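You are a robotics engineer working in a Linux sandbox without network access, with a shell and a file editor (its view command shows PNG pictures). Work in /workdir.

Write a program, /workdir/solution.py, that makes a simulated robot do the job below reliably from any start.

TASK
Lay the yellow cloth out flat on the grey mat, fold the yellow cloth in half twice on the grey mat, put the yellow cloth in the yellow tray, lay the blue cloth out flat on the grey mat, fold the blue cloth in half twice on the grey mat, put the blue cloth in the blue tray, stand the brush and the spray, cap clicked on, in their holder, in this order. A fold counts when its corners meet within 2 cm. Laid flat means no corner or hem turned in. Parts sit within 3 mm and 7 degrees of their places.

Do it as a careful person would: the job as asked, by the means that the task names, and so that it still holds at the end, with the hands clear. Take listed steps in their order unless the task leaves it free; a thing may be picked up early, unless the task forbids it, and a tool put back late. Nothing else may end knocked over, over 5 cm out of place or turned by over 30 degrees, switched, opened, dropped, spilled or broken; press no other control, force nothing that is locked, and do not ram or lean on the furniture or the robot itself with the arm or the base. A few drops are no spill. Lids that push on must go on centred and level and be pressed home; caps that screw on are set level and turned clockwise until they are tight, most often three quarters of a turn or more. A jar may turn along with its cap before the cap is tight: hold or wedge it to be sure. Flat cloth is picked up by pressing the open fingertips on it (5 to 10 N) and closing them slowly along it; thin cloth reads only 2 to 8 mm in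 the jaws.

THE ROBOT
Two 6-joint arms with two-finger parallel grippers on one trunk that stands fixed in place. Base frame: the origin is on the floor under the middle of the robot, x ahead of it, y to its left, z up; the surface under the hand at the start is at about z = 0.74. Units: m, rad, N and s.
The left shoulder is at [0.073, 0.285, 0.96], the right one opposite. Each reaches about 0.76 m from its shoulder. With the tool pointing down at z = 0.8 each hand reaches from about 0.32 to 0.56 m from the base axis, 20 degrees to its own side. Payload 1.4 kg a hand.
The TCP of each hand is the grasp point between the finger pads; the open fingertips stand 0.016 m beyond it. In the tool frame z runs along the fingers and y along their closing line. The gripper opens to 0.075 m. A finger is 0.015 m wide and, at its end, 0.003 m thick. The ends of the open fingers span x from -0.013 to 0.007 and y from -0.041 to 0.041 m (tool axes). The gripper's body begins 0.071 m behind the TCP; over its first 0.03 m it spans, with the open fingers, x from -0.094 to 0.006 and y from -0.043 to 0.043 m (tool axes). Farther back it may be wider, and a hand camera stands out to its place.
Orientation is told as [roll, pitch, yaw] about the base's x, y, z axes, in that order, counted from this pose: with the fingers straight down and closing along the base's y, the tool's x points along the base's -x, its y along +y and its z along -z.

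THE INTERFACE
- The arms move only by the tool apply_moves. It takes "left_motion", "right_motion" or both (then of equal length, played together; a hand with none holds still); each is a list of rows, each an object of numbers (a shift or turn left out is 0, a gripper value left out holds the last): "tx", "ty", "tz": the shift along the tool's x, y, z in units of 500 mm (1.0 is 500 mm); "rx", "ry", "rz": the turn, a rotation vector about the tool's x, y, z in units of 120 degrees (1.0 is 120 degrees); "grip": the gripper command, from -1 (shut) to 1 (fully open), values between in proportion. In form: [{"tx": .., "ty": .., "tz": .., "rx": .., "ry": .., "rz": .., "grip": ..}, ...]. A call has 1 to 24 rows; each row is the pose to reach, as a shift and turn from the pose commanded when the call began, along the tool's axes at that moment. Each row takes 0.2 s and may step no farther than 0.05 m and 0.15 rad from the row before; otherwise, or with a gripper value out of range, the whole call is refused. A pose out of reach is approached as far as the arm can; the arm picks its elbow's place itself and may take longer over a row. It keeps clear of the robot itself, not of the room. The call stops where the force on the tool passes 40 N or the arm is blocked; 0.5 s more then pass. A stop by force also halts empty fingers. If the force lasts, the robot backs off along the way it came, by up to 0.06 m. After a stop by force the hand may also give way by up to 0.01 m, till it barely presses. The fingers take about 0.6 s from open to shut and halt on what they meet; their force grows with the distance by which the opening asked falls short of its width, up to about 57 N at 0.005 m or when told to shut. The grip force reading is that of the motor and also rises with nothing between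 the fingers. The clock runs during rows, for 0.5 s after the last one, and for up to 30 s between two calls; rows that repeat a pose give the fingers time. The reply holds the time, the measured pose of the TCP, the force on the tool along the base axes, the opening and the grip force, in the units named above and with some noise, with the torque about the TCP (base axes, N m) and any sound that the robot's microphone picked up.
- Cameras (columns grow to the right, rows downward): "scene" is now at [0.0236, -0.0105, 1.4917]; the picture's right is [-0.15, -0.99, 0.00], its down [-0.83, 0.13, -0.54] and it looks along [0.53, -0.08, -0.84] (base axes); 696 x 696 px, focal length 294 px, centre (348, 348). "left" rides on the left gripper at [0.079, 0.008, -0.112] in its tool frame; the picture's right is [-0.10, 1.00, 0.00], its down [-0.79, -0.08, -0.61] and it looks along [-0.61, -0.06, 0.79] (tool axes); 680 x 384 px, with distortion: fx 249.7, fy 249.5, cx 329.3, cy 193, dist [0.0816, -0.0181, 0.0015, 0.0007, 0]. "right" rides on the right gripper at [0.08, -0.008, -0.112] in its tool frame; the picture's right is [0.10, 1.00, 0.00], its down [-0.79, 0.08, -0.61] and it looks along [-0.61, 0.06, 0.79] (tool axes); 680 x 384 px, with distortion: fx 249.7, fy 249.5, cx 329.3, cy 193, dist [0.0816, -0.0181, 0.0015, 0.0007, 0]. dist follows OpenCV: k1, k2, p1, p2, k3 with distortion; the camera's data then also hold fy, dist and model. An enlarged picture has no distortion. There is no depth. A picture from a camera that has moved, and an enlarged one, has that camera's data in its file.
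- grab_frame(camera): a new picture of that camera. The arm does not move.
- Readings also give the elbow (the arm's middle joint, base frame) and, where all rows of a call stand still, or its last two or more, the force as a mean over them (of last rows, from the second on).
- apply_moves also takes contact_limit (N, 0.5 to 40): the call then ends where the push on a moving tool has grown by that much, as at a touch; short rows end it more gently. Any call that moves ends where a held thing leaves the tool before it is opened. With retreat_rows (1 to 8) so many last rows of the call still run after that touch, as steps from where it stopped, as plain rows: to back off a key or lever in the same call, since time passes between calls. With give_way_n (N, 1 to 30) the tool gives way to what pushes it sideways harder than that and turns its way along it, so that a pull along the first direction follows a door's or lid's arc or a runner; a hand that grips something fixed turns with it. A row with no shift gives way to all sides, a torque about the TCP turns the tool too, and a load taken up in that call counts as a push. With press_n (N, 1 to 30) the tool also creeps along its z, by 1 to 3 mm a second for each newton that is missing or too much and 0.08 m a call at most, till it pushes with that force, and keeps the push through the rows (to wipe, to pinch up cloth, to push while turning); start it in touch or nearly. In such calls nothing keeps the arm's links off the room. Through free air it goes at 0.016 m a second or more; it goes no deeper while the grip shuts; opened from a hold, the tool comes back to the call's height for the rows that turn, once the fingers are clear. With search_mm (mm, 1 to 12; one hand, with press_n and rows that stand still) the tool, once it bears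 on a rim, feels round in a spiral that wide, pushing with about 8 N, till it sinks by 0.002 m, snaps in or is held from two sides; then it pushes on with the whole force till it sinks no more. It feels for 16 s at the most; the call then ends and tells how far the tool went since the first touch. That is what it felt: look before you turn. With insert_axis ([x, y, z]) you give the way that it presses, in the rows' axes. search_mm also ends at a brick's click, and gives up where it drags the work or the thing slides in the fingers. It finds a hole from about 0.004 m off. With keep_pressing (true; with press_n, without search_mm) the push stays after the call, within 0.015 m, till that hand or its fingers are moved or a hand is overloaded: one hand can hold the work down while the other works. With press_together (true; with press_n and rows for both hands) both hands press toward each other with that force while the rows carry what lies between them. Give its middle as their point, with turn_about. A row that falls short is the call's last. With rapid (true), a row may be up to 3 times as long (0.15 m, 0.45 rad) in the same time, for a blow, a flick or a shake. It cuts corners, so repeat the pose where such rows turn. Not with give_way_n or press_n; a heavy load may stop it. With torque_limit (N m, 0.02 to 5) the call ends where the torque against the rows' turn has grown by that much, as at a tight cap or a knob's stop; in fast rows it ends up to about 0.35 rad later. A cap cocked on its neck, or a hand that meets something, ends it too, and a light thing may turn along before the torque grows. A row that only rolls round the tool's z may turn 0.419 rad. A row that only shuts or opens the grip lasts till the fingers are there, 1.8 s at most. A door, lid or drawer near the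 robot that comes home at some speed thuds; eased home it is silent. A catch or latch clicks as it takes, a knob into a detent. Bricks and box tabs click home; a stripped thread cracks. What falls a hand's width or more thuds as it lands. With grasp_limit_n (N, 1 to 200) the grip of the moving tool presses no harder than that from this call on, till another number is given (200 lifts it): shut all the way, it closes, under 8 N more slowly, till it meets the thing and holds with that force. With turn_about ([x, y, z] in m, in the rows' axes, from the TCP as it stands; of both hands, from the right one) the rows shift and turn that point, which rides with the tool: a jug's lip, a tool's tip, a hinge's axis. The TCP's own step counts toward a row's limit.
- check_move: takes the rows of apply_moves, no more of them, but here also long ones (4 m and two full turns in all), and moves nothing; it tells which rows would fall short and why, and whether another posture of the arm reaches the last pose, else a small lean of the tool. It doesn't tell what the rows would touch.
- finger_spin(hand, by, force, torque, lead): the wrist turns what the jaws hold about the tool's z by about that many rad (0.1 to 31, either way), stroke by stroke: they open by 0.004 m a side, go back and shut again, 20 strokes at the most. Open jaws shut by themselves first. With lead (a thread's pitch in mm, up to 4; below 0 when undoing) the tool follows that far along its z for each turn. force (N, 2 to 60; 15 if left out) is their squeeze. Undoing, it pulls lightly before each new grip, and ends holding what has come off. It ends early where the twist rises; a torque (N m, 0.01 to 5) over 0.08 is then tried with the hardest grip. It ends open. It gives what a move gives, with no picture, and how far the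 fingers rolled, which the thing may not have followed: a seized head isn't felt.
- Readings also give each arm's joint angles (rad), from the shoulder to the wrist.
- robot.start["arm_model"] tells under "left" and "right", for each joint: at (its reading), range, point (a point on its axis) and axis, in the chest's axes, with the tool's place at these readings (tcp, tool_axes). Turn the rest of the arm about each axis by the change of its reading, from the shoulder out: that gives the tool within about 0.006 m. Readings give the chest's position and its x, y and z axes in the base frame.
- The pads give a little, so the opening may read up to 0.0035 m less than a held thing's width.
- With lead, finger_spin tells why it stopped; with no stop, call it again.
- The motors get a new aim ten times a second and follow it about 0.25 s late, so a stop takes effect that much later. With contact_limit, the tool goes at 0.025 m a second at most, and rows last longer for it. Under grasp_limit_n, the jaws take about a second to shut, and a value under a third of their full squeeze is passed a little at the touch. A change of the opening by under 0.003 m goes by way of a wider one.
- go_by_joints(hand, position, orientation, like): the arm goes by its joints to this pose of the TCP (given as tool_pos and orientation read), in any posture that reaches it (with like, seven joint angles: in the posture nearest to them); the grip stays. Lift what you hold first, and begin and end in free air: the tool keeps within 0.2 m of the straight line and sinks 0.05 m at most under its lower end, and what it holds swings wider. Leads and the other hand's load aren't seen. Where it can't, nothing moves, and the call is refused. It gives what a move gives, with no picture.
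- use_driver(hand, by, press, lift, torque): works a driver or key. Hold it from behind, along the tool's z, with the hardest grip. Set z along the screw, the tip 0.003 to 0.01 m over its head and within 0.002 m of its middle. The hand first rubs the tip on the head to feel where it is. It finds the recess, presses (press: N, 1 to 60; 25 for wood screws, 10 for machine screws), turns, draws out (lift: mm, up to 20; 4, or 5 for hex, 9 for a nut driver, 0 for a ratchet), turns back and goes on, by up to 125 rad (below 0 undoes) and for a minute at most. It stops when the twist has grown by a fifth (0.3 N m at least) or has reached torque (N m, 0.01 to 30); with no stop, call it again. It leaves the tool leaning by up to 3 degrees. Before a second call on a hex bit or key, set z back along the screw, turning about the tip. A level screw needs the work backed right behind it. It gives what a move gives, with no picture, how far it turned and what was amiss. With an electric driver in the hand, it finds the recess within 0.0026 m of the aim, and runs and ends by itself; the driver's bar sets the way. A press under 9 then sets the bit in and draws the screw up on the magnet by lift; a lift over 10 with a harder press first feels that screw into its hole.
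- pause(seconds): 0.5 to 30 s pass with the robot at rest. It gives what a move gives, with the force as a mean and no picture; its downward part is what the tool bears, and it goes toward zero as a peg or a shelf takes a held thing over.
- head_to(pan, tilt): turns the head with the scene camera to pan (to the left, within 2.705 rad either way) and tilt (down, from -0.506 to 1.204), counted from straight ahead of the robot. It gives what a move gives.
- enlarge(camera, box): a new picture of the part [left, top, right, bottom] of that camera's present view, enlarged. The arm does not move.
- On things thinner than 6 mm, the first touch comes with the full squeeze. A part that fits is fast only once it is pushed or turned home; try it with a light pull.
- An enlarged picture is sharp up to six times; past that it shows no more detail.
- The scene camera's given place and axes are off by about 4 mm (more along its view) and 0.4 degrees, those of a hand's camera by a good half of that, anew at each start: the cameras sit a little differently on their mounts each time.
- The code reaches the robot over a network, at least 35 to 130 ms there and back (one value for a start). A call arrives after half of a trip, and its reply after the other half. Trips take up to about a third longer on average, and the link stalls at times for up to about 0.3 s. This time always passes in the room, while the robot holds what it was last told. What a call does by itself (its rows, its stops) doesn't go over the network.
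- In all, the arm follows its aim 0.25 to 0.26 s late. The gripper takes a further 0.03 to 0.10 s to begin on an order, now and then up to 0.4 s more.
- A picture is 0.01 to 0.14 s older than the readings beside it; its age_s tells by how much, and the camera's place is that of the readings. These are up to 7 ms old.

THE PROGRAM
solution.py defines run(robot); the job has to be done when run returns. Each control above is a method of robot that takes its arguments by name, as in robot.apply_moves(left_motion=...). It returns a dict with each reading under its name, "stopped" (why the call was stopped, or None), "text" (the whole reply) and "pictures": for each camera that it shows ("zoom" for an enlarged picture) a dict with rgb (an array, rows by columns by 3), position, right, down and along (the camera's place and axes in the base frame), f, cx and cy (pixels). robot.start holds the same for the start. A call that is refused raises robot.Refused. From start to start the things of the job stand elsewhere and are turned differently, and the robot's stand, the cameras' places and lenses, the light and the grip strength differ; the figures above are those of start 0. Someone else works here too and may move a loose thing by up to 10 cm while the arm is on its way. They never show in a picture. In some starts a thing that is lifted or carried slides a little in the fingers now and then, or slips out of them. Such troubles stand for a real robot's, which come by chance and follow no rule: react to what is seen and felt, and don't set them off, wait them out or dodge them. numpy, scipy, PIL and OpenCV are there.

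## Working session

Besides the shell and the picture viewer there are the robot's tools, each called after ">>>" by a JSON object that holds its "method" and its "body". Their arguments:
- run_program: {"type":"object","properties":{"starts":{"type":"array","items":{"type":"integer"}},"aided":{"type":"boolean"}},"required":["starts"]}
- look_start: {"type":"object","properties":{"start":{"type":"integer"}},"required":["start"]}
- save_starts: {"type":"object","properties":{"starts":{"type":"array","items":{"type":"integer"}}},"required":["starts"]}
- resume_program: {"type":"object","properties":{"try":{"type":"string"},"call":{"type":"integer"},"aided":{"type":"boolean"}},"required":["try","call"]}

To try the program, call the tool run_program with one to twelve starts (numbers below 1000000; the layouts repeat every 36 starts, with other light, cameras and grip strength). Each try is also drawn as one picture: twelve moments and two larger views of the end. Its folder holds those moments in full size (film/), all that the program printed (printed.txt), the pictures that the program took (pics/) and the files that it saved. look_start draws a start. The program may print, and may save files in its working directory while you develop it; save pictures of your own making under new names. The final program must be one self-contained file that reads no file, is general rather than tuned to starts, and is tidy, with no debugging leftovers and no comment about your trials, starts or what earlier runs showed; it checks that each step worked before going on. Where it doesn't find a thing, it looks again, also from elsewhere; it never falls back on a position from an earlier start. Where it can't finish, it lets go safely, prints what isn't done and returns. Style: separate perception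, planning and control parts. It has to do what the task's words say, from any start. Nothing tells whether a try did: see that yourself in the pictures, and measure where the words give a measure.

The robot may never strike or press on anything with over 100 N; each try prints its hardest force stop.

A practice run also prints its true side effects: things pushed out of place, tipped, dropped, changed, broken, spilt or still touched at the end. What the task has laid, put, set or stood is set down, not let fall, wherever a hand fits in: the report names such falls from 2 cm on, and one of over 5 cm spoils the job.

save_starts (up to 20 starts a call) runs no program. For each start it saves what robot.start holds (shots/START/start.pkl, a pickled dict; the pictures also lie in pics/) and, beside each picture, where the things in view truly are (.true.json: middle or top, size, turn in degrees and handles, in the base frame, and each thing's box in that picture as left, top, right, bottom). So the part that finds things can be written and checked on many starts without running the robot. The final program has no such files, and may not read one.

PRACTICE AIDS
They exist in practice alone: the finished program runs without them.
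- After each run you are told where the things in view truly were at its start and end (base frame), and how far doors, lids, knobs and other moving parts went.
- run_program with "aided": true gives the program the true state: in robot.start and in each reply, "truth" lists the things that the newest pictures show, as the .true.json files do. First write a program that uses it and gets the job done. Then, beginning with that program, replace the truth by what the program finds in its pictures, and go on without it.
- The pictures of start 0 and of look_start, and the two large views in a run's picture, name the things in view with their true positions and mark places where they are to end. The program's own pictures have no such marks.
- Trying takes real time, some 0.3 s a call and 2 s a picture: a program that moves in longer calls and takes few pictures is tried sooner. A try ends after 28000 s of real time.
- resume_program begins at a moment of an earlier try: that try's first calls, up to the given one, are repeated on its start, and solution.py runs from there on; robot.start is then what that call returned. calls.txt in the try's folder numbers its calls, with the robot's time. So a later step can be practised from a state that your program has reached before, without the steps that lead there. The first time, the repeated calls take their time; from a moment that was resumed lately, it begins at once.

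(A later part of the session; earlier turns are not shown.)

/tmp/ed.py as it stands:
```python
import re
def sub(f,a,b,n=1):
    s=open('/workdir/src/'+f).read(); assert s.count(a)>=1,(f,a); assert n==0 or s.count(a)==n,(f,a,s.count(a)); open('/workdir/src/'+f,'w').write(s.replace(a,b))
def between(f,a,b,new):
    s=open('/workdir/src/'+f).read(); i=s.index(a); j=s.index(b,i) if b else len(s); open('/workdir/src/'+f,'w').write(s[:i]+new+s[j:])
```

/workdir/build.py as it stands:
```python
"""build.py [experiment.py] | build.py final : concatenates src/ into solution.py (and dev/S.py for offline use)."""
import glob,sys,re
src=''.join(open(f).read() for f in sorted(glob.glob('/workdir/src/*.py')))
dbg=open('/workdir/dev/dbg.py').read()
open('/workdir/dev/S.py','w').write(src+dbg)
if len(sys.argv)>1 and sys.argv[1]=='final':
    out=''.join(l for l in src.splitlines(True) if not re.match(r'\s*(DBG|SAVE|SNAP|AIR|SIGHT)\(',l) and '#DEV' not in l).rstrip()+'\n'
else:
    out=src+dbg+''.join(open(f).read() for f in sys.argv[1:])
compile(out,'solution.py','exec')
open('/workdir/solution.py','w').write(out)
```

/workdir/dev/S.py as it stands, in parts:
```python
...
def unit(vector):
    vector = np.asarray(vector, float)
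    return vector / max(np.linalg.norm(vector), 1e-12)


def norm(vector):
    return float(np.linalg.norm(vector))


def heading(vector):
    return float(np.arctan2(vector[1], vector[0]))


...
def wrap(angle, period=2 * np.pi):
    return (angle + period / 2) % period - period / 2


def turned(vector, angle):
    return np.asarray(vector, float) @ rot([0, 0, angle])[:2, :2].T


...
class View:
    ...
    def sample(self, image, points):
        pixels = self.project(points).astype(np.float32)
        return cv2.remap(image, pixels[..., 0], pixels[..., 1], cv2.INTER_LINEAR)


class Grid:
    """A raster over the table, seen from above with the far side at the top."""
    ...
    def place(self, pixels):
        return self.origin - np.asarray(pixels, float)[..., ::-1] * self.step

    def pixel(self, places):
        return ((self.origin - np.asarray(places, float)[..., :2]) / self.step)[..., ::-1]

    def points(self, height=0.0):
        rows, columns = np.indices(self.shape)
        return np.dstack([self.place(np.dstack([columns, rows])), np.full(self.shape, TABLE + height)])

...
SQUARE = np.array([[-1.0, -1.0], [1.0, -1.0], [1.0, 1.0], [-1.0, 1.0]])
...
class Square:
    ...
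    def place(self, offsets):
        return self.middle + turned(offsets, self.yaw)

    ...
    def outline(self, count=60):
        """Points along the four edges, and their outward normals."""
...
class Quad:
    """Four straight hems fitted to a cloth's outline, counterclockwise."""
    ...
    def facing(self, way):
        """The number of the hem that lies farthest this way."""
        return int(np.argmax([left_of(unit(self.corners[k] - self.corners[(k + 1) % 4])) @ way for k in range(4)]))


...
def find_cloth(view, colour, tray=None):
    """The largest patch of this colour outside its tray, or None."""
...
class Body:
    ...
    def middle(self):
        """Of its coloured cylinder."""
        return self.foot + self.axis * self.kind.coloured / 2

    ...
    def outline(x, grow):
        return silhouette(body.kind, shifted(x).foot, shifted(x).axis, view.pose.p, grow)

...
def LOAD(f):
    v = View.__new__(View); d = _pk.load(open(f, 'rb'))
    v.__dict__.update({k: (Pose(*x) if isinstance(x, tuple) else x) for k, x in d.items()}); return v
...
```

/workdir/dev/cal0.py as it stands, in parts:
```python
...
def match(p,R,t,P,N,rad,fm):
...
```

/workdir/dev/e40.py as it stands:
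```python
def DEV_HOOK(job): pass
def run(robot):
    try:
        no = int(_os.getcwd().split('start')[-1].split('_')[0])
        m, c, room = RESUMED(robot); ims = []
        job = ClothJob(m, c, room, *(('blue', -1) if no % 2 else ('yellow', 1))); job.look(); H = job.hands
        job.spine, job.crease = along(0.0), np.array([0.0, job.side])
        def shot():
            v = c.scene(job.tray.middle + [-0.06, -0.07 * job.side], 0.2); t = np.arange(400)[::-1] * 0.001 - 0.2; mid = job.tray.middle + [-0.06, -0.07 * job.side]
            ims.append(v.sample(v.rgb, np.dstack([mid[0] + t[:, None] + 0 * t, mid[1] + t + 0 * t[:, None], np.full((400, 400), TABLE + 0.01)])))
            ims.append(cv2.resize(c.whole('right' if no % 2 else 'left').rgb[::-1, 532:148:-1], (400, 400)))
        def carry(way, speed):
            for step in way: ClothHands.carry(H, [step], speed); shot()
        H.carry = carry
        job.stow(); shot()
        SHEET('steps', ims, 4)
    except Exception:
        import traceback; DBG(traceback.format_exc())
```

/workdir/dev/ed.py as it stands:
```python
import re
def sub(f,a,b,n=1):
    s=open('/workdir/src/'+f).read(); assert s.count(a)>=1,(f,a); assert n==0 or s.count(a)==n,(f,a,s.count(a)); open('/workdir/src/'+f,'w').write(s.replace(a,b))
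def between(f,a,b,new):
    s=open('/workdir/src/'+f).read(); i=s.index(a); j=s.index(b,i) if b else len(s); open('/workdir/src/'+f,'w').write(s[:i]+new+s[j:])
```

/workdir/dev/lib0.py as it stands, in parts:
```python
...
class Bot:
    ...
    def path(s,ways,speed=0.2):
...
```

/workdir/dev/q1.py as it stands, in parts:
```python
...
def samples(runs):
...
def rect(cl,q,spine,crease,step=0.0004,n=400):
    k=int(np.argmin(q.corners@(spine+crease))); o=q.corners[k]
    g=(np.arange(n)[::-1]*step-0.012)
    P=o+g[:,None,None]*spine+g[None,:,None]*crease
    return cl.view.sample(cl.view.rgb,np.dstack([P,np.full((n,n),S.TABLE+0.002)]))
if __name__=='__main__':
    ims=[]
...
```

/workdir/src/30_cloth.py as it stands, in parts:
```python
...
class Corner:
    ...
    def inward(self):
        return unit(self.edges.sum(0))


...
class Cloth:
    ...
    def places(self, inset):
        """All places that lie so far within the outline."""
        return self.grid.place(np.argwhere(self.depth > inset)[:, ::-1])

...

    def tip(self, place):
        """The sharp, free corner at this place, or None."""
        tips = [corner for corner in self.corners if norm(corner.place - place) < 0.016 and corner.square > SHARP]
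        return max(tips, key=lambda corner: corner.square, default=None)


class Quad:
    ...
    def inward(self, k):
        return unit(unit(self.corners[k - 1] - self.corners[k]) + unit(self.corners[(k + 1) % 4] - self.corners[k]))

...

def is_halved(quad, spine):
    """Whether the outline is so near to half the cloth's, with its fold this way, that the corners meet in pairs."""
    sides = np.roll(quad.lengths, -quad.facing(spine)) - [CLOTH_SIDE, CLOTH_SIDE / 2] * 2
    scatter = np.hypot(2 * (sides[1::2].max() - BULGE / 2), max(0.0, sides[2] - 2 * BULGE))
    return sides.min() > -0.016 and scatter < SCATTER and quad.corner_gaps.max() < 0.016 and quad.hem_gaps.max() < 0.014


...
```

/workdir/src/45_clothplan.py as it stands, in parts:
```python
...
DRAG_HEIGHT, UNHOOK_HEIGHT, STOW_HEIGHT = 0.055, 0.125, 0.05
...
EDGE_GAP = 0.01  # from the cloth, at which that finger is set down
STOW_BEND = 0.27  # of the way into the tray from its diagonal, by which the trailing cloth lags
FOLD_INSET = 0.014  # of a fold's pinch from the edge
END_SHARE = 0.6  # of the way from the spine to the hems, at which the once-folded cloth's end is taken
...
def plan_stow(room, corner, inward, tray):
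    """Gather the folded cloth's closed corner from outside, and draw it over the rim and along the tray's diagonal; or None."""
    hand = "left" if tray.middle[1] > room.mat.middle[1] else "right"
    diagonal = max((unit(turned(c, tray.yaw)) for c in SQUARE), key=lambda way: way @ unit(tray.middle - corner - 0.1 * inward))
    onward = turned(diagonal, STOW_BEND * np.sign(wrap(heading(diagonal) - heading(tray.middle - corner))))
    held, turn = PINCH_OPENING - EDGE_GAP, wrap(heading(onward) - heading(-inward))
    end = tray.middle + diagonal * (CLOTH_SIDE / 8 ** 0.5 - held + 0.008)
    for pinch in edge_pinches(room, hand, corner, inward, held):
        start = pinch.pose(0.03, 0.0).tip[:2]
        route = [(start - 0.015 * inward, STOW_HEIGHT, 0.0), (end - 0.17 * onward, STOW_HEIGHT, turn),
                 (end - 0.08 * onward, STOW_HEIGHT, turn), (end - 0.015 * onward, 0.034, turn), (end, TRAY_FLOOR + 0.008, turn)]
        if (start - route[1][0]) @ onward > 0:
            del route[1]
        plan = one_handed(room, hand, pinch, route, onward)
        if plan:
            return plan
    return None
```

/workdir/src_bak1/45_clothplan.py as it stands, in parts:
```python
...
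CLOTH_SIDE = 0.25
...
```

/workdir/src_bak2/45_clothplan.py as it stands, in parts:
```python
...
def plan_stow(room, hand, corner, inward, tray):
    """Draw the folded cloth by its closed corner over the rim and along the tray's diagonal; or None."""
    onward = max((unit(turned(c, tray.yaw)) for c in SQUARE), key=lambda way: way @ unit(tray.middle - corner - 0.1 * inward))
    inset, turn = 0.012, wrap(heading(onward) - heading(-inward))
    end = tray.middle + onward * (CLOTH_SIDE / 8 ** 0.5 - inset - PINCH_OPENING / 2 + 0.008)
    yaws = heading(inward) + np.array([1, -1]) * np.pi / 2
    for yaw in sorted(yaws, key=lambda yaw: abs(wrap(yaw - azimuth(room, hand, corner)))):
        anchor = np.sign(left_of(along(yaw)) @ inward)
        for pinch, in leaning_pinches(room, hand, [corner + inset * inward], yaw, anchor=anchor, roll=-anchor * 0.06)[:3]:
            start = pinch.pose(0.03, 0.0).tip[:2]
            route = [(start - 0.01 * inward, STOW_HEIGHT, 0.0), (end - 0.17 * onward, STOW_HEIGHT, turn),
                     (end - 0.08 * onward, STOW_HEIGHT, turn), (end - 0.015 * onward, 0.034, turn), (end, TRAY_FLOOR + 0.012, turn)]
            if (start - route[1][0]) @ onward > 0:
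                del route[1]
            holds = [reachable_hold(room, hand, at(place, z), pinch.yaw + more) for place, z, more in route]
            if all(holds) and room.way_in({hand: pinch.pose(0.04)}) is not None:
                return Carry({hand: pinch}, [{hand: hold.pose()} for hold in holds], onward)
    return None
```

View /tmp/a.png

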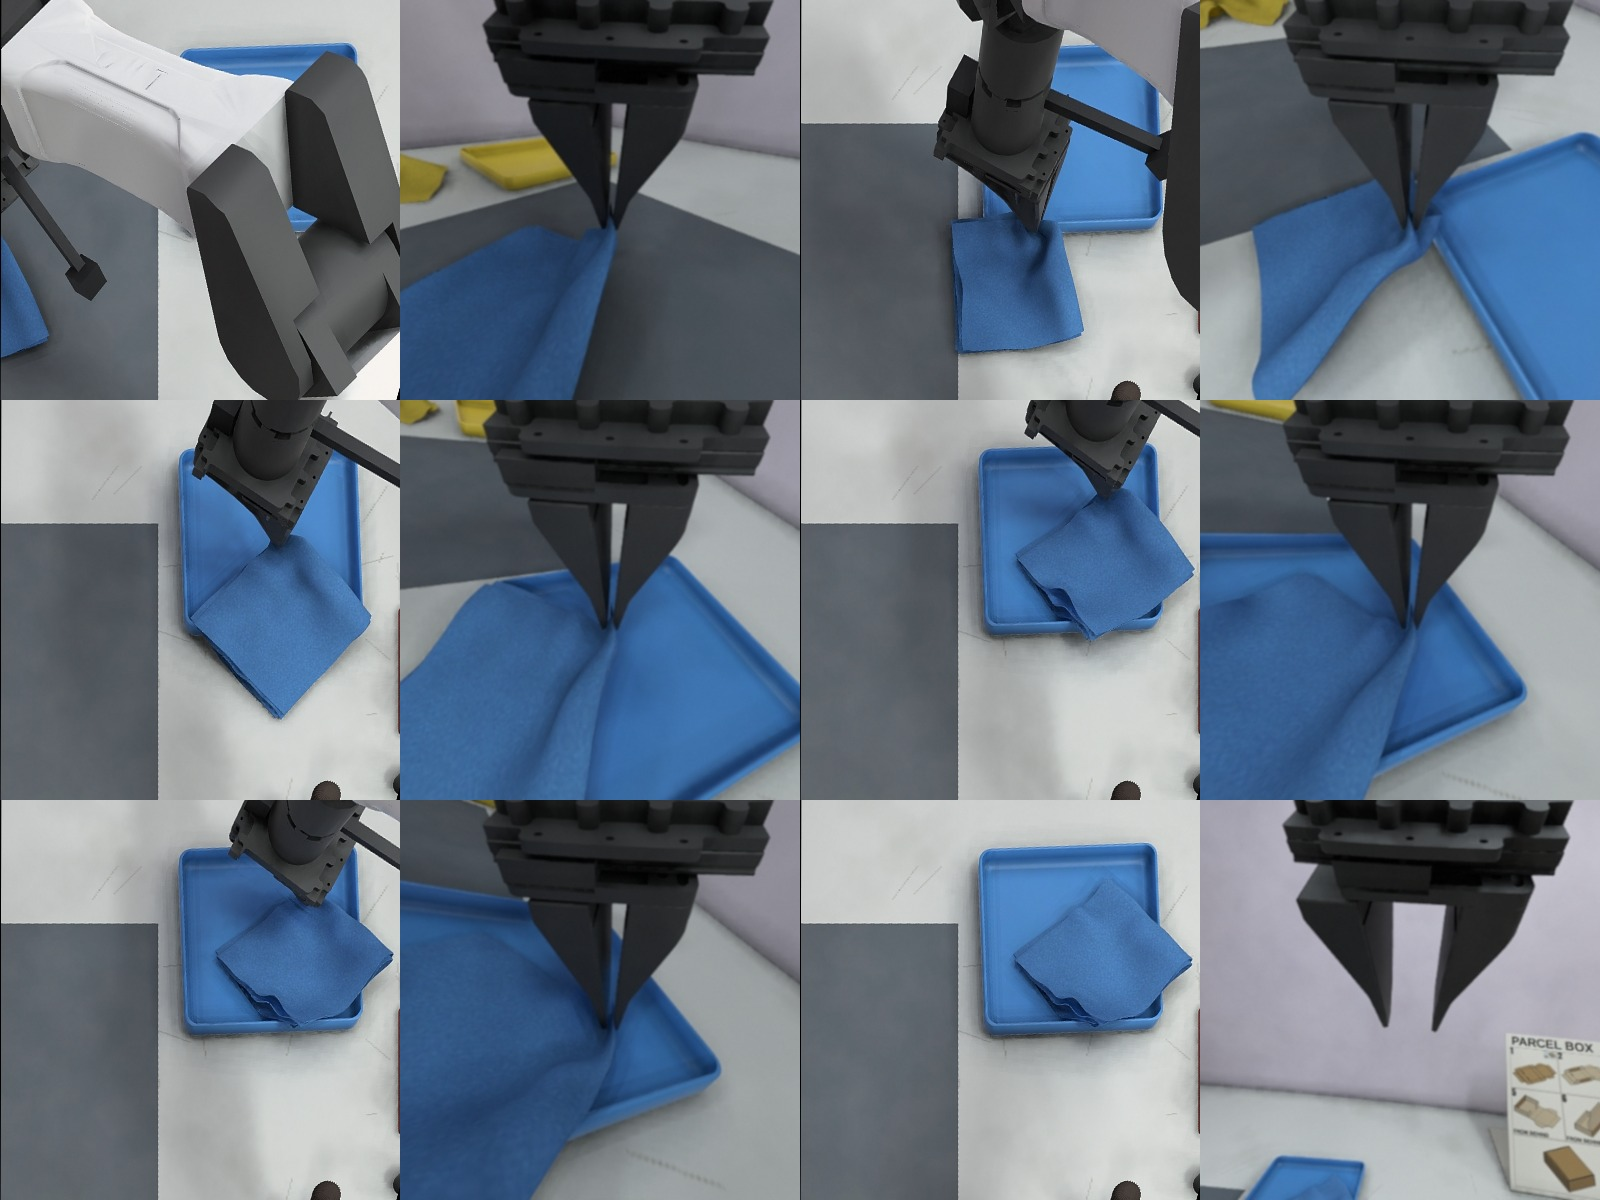

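```bash
cd /workdir && cat > /tmp/ed2.py <<'EOF'
import sys; sys.path.insert(0,'/workdir/dev')
from ed import *
sub('45_clothplan.py','''STOW_BEND = 0.27  # of the way into the tray from its diagonal, by which the trailing cloth lags
''','')
sub('45_clothplan.py','''    diagonal = max((unit(turned(c, tray.yaw)) for c in SQUARE), key=lambda way: way @ unit(tray.middle - corner - 0.1 * inward))
    onward = turned(diagonal, STOW_BEND * np.sign(wrap(heading(diagonal) - heading(tray.middle - corner))))
''','''    onward = max((unit(turned(c, tray.yaw)) for c in SQUARE), key=lambda way: way @ unit(tray.middle - corner - 0.1 * inward))
''')
sub('45_clothplan.py','end = tray.middle + diagonal * (CLOTH_SIDE / 8 ** 0.5 - held + 0.008)','end = tray.middle + onward * (CLOTH_SIDE / 8 ** 0.5 - held + 0.012)')
sub('45_clothplan.py','(end - 0.17 * onward, STOW_HEIGHT, turn)','(end - 0.2 * onward, STOW_HEIGHT, turn)')
EOF
python3 /tmp/ed2.py; python3 build.py dev/e40.py
```

```text
(no output)
```

>>> {"method": "resume_program", "body": {"try": "068_start119", "call": 210}}

```text
start 119: the program ran to its end; ended at 306 s after 37 calls; force stops 0; side effects: none; picture: runs/073_start119/film.png
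truly, at the start (base frame, m): yellow cloth middle [0.358, 0.431, 0.753]; grey mat top [0.433, 0.11, 0.74], turned -90.0 degrees; yellow tray top [0.573, 0.382, 0.744], turned -90.0 degrees; blue cloth middle [0.344, -0.177, 0.753]; blue tray top [0.573, -0.162, 0.744], turned -90.0 degrees; screen spray middle [0.352, -0.371, 0.786], turned 140.0 degrees; dust brush middle [0.293, -0.205, 0.787], turned 115.0 degrees; spray cap middle [0.338, -0.309, 0.754], turned -1.0 degrees; blue tray middle [0.573, -0.162, 0.75], turned -90.0 degrees; mended phone middle [0.468, -0.465, 0.748], turned -174.0 degrees; parcel box inner wall middle [0.418, -0.548, 0.741], turned to -0.0 degrees (shut 90.0, open 0.0)
truly, at the end (base frame, m): yellow cloth middle [0.358, 0.431, 0.753]; grey mat top [0.433, 0.11, 0.74], turned -90.0 degrees; yellow tray top [0.573, 0.382, 0.744], turned -90.0 degrees; blue cloth middle [0.559, -0.183, 0.748]; blue tray top [0.577, -0.17, 0.744], turned -88.0 degrees; screen spray middle [0.352, -0.371, 0.786], turned 140.0 degrees; dust brush middle [0.293, -0.205, 0.787], turned 115.0 degrees; spray cap middle [0.338, -0.309, 0.754], turned -1.0 degrees; mended phone middle [0.468, -0.465, 0.748], turned -174.0 degrees
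truly, parts that move: parcel box inner wall turns from 90 (shut) to 0 (open) degrees: -0 at the start, -0 to -0 on the way, -0 at the end; parcel box wall top turns from 90 (shut) to 0 (open) degrees: -0 at the start, -0 to -0 on the way, -0 at the end; parcel box left front ear turns from 90 (shut) to 0 (open) degrees: -0 at the start, -0 to -0 on the way, -0 at the end; parcel box front wall turns from 90 (shut) to 0 (open) degrees: -0 at the start, -0 to -0 on the way, -0 at the end
```

```bash
cd /workdir && python3 -c "
from PIL import Image; import glob; Image.open(glob.glob('runs/073_start119/d*_steps.jpg')[0]).resize((1200,900)).save('/tmp/a.png')"
```

```text
(no output)
```

View /tmp/a.png

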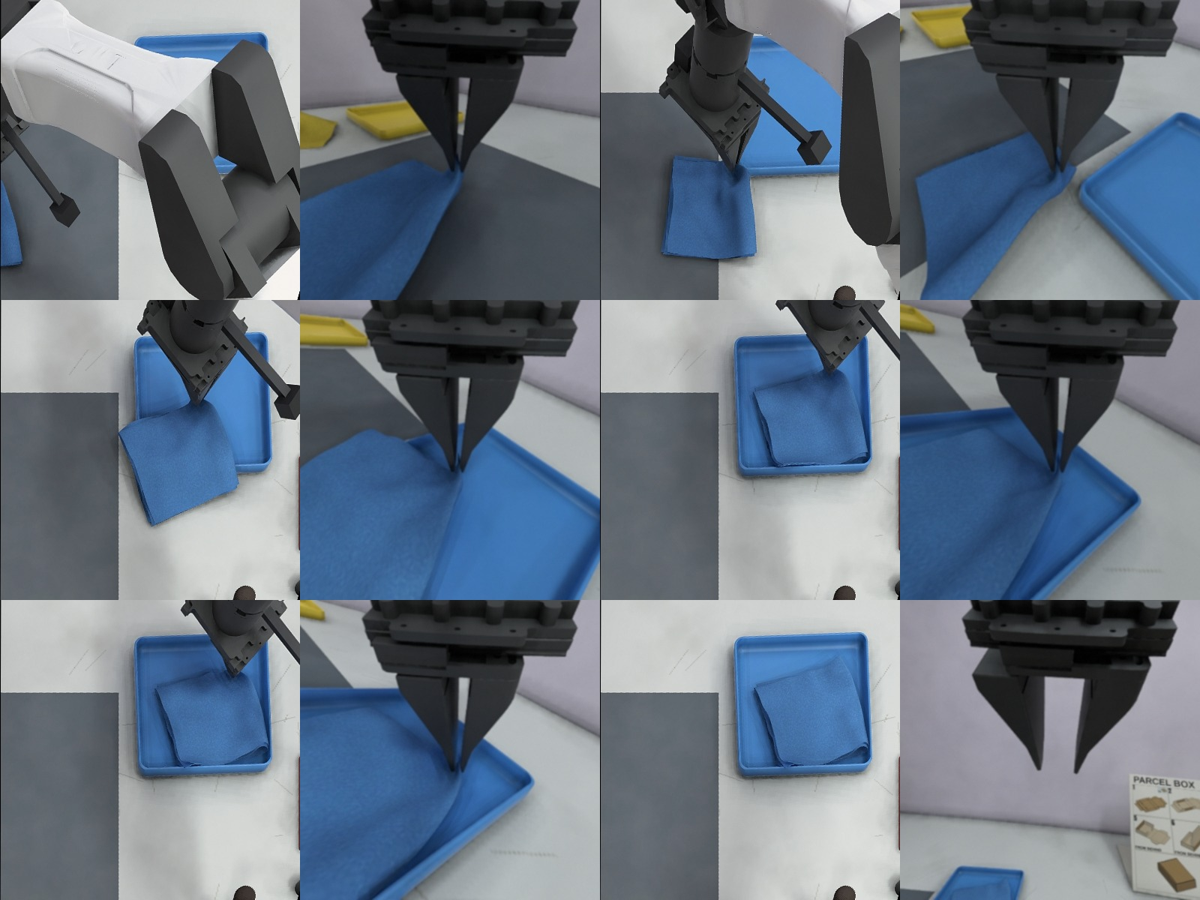

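```bash
cd /workdir && sed -i 's/- held + 0.012)/- held + 0.024)/' src/45_clothplan.py && awk '/^class Grid/,/^class Arm/' src/10_geometry.py | head -90 && cat > dev/q3.py <<'EOF'
import sys; sys.path.insert(0,'/workdir/dev')
from q1 import *
from scipy import ndimage
def edges(im,inside,step=0.0005):
    L=np.log(im.astype(np.float32).sum(-1)+20)
    G=cv2.GaussianBlur(L,(0,0),1.0); gy,gx=np.gradient(G-cv2.GaussianBlur(L,(0,0),4.0))
    J=[cv2.GaussianBlur(a,(0,0),2.0) for a in (gx*gx-gy*gy,2*gx*gy)]
    E=np.sqrt(np.hypot(*J)); noise=np.median(E[inside])
    return E/noise,noise
if __name__=='__main__':
    ims=[]
    for name,cl,q,s,c in samples(sys.argv[1].split(',')):
        im=rect(cl,q,s,c,0.0005,320); inside=np.zeros((320,320),bool); inside[80:240,80:240]=1
        E,noise=edges(im,inside)
        o=np.clip(im*150./np.median(im[120:200,120:200].max(-1)),0,255).astype(np.uint8)
        o[E>2.5]=(0,255,0); o[E>3.5]=(255,255,255); o[E>5]=(255,0,0)
        cv2.putText(o,f'{name} {noise:.4f}',(3,16),0,0.55,(255,0,255),2); ims.append(o)
    a,b=map(int,sys.argv[2:4]); print(len(ims)); ims=ims[a:b]; ims+=[ims[0]*0]*(-len(ims)%5)
    cv2.imwrite('/tmp/a.png',np.vstack([np.hstack(ims[k:k+5]) for k in range(0,len(ims),5)])[...,::-1])
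EOF
python3 dev/q3.py 071 0 25
```

```text
class Grid:
    """A raster over the table, seen from above with the far side at the top."""

    def __init__(self, middle, half, step):
        self.step = step
        self.shape = tuple(int(round(2 * h / step)) + 1 for h in np.broadcast_to(half, 2))
        self.origin = np.asarray(middle, float)[:2] + (np.array(self.shape) - 1) / 2 * step

    def place(self, pixels):
        return self.origin - np.asarray(pixels, float)[..., ::-1] * self.step

    def pixel(self, places):
        return ((self.origin - np.asarray(places, float)[..., :2]) / self.step)[..., ::-1]

    def points(self, height=0.0):
        rows, columns = np.indices(self.shape)
        return np.dstack([self.place(np.dstack([columns, rows])), np.full(self.shape, TABLE + height)])

    def look_up(self, image, places):
        pixels = self.pixel(places)
        return ndimage.map_coordinates(image.astype(np.float32), [pixels[..., 1], pixels[..., 0]], order=1)

22
```

View /tmp/a.png

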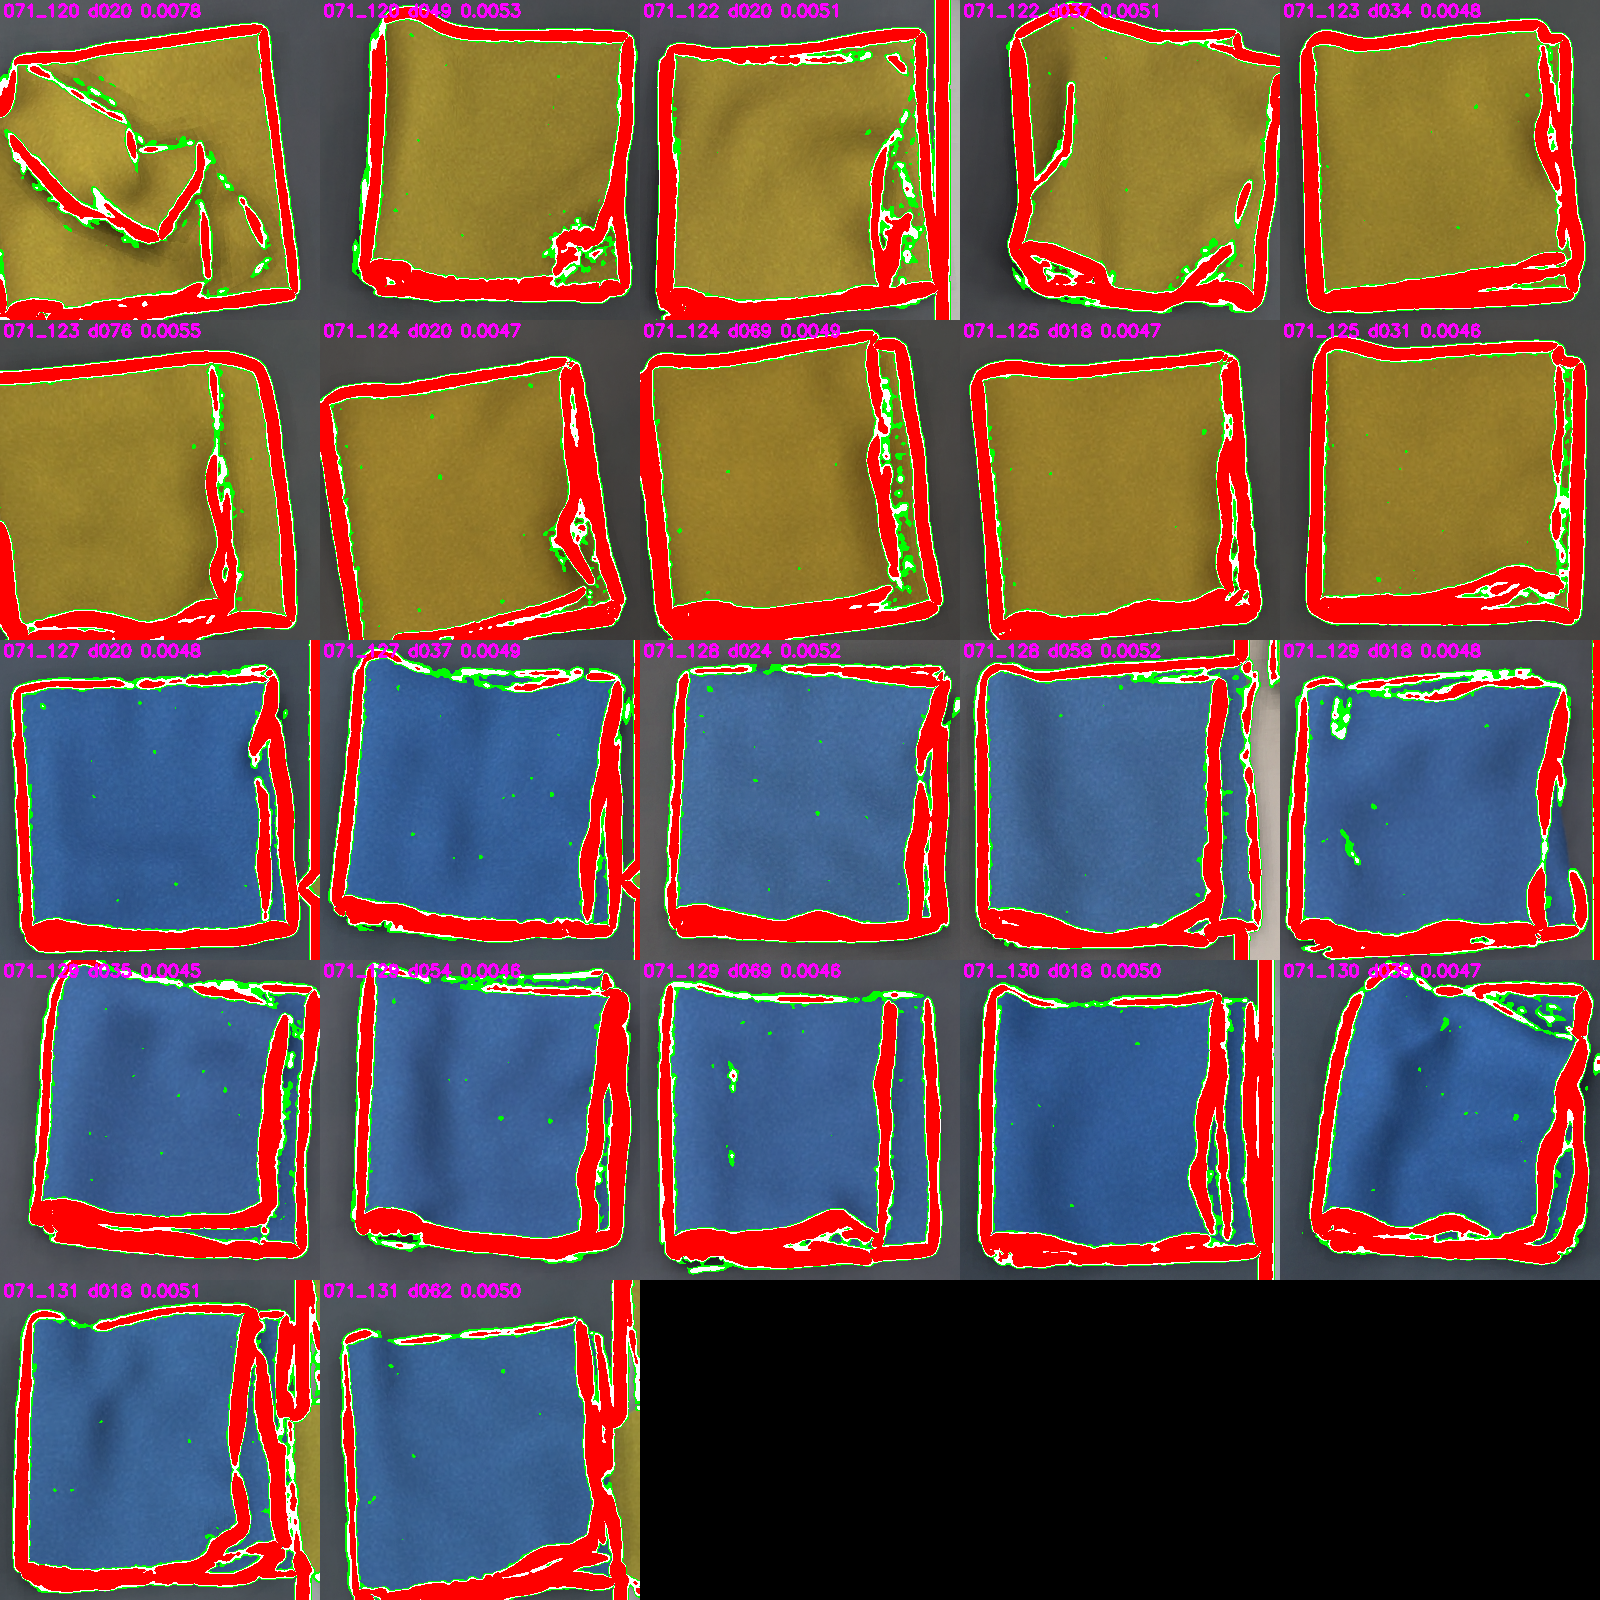

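```bash
cd /workdir && cat > /tmp/ed3.py <<'EOF'
import sys; sys.path.insert(0,'/workdir/dev')
from ed import *
sub('30_cloth.py','''    def tip(self, place):
''','''    def top_layer(self, yaw, height):
        """The places of the uppermost layer: what a small square covers that slides about on it without crossing an edge."""
        grid = Grid(self.middle, np.ptp(self.outline, axis=0) / 2 + 0.02, 0.0005)
        inside = self.view.sample(self.mask, grid.points(height)) > 0
        light = np.log(self.view.sample(self.view.rgb, grid.points(height)).sum(-1, dtype=np.float32) + 20)
        down, right = np.gradient(cv2.GaussianBlur(light, (0, 0), 1.0) - cv2.GaussianBlur(light, (0, 0), 4.0))
        edges = np.sqrt(np.hypot(*(cv2.GaussianBlur(part, (0, 0), 2.0) for part in (right ** 2 - down ** 2, 2 * right * down))))
        _, labels, stats, _ = cv2.connectedComponentsWithStats((edges > 3.3 * np.median(edges[inside])).astype(np.uint8))
        smooth = inside & ((labels == 0) | (stats[labels, cv2.CC_STAT_AREA] < 40))
        probe, grown = (cv2.fillConvexPoly(np.zeros((61, 61), np.uint8), np.round(30 - turned(SQUARE * half, yaw)[:, ::-1]).astype(np.int32), 1)
                        for half in (15, 20))
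        count, labels, stats, _ = cv2.connectedComponentsWithStats(cv2.erode(smooth.astype(np.uint8), probe))
        if count < 2:
            return self.middle[None]
        top = cv2.dilate((labels == 1 + stats[1:, cv2.CC_STAT_AREA].argmax()).astype(np.uint8), grown)
        return grid.place(max(cv2.findContours(top, cv2.RETR_EXTERNAL, cv2.CHAIN_APPROX_NONE)[0], key=len)[:, 0])

    def tip(self, place):
''')
sub('30_cloth.py','''def is_halved(''','''def farthest(places, way):
    return places[(places @ way).argmax()]


def layer_corners(cloth, top, inward):
    """The corners that show at one corner of a folded cloth: the top layer's, and those that stand out of the outline."""
    return np.array([farthest(top, -inward)] + [farthest(cloth.outline, -turned(inward, turn)) for turn in (-0.5, 0.0, 0.5)])


def is_halved(''')
EOF
python3 /tmp/ed3.py; python3 build.py dev/e40.py; cat > dev/q4.py <<'EOF'
import sys; sys.path.insert(0,'/workdir/dev')
from q1 import *
from scipy.spatial.distance import pdist
import time
ims=[]
for name,cl,q,s,c in samples(sys.argv[1].split(',')):
    im=rect(cl,q,s,c,0.0005,320); o=np.clip(im*170./np.median(im[120:200,120:200].max(-1)),0,255).astype(np.uint8)
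    k=int(np.argmin(q.corners@(s+c))); O=q.corners[k]; px=lambda p:(int(319-((p-O)@c+0.012)/0.0005),int(319-((p-O)@s+0.012)/0.0005))
    t=time.time(); top=cl.top_layer(S.heading(q.inward(k))+np.pi/4,0.008); t=time.time()-t
    for p in top[::6]: cv2.circle(o,px(p),1,(255,255,255),-1)
    out=[]
    for j in (k,int(np.argmin(q.corners@(c-s)))):
        P=S.layer_corners(cl,top,q.inward(j)); out.append(round(pdist(P).max()*1e3))
        for p in P: cv2.circle(o,px(p),3,(255,0,0),-1)
        if j==k: d=P[0]-P[2]; T=np.linalg.norm(P[0]-S.farthest(top,c-s))
    cv2.putText(o,f'{name} {out}',(3,16),0,0.55,(255,0,255),2); cv2.putText(o,f'along {d@c*1e3:.0f} across {d@s*1e3:.0f} T {T*1e3:.0f}',(40,150),0,0.55,(255,0,255),2); ims.append(o)
a,b=map(int,sys.argv[2:4]); print(len(ims),t); ims=ims[a:b]; ims+=[ims[0]*0]*(-len(ims)%5)
cv2.imwrite('/tmp/a.png',np.vstack([np.hstack(ims[k:k+5]) for k in range(0,len(ims),5)])[...,::-1])
EOF
python3 dev/q4.py 071,068 0 30
```

```text
42 0.04860544204711914
```

View /tmp/a.png

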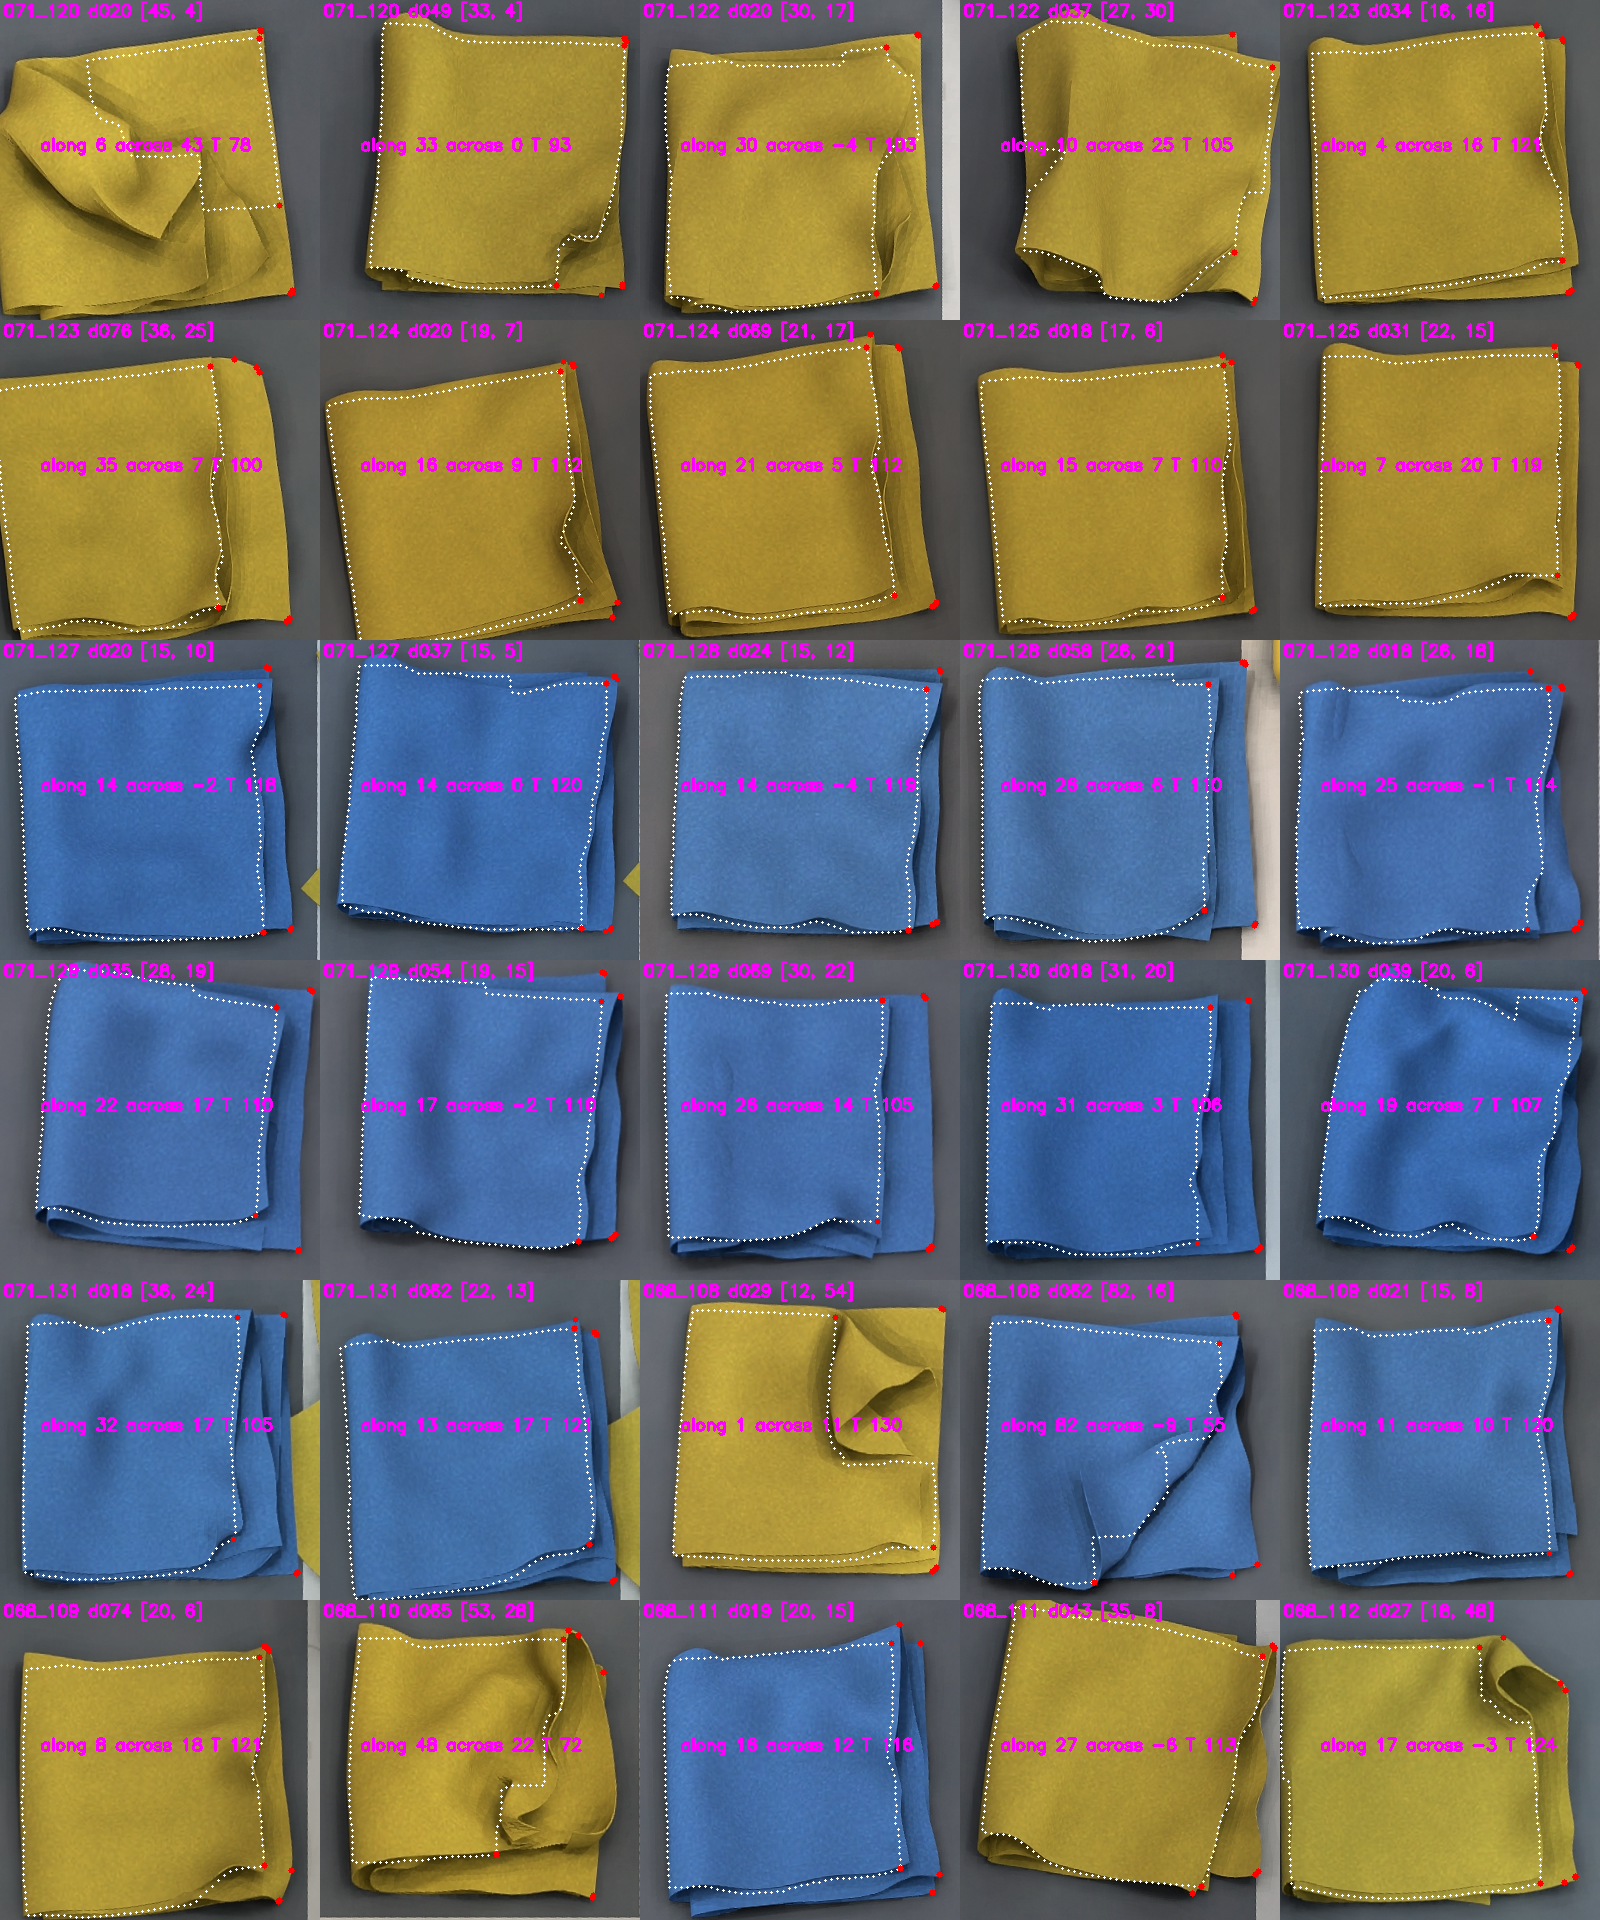

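```bash
cd /workdir && cat > dev/q5.py <<'EOF'
import sys,glob,re,cv2,numpy as np
sys.path.insert(0,'/workdir/dev'); import S
from scipy.spatial.distance import pdist
ims=[]; D=[]
for run in sys.argv[1].split(','):
  for d in sorted(glob.glob(f'/workdir/runs/{run}_*')):
    prev=''; L=open(d+'/log.txt').read().split('\n')
    for i,l in enumerate(L):
        if l.startswith(' fold1'): prev='f'
        m=re.match(r'SEEN (\w+) fold1 d(\d+)',l)
        if m and prev=='f':
            prev=''; v=S.LOAD(f'{d}/d{int(m.group(2))-1:03d}_fold1.pk'); cl=S.find_cloth(v,m.group(1)); q=S.Quad(cl); s=np.array([1.,0])
            g=S.Grid(cl.middle,(0.085,0.15),0.00075); im=v.sample(v.rgb,g.points(0.002)); o=np.clip(im*170./np.median(im[90:130,120:280].max(-1)),0,255).astype(np.uint8)
            k=q.facing(-s); top=cl.top_layer(S.heading(q.inward(k))+np.pi/4,0.004); px=lambda p:tuple(int(x) for x in g.pixel(p))
            for p in top[::8]: cv2.circle(o,px(p),1,(255,255,255),-1)
            out=[]; ds=[]
            for j in (k,(k+1)%4):
                P=S.layer_corners(cl,top,q.inward(j)); out.append(round(pdist(P).max()*1e3)); ds+=((P[0]-P[2])*1e3).round().astype(int).tolist()
                for p in P: cv2.circle(o,px(p),3,(255,0,0),-1)
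            Ls=(np.roll(q.lengths,-k)*1e3).round().astype(int)
            cv2.putText(o,f'{run}_{d[-3:]} d{m.group(2)} {out} {L[i+1]}',(3,16),0,0.55,(255,0,255),2); cv2.putText(o,f'{ds} {Ls[3]} {Ls[1]} {Ls[0]}',(50,110),0,0.55,(255,0,255),2); ims.append(o)
a,b=map(int,sys.argv[2:4]); print(len(ims)); ims=ims[a:b]; ims+=[ims[0]*0]*(-len(ims)%4)
cv2.imwrite('/tmp/a.png',np.vstack([np.hstack(ims[k:k+4]) for k in range(0,len(ims),4)])[...,::-1])
EOF
python3 dev/q5.py 071 0 36
```

```text
30
```

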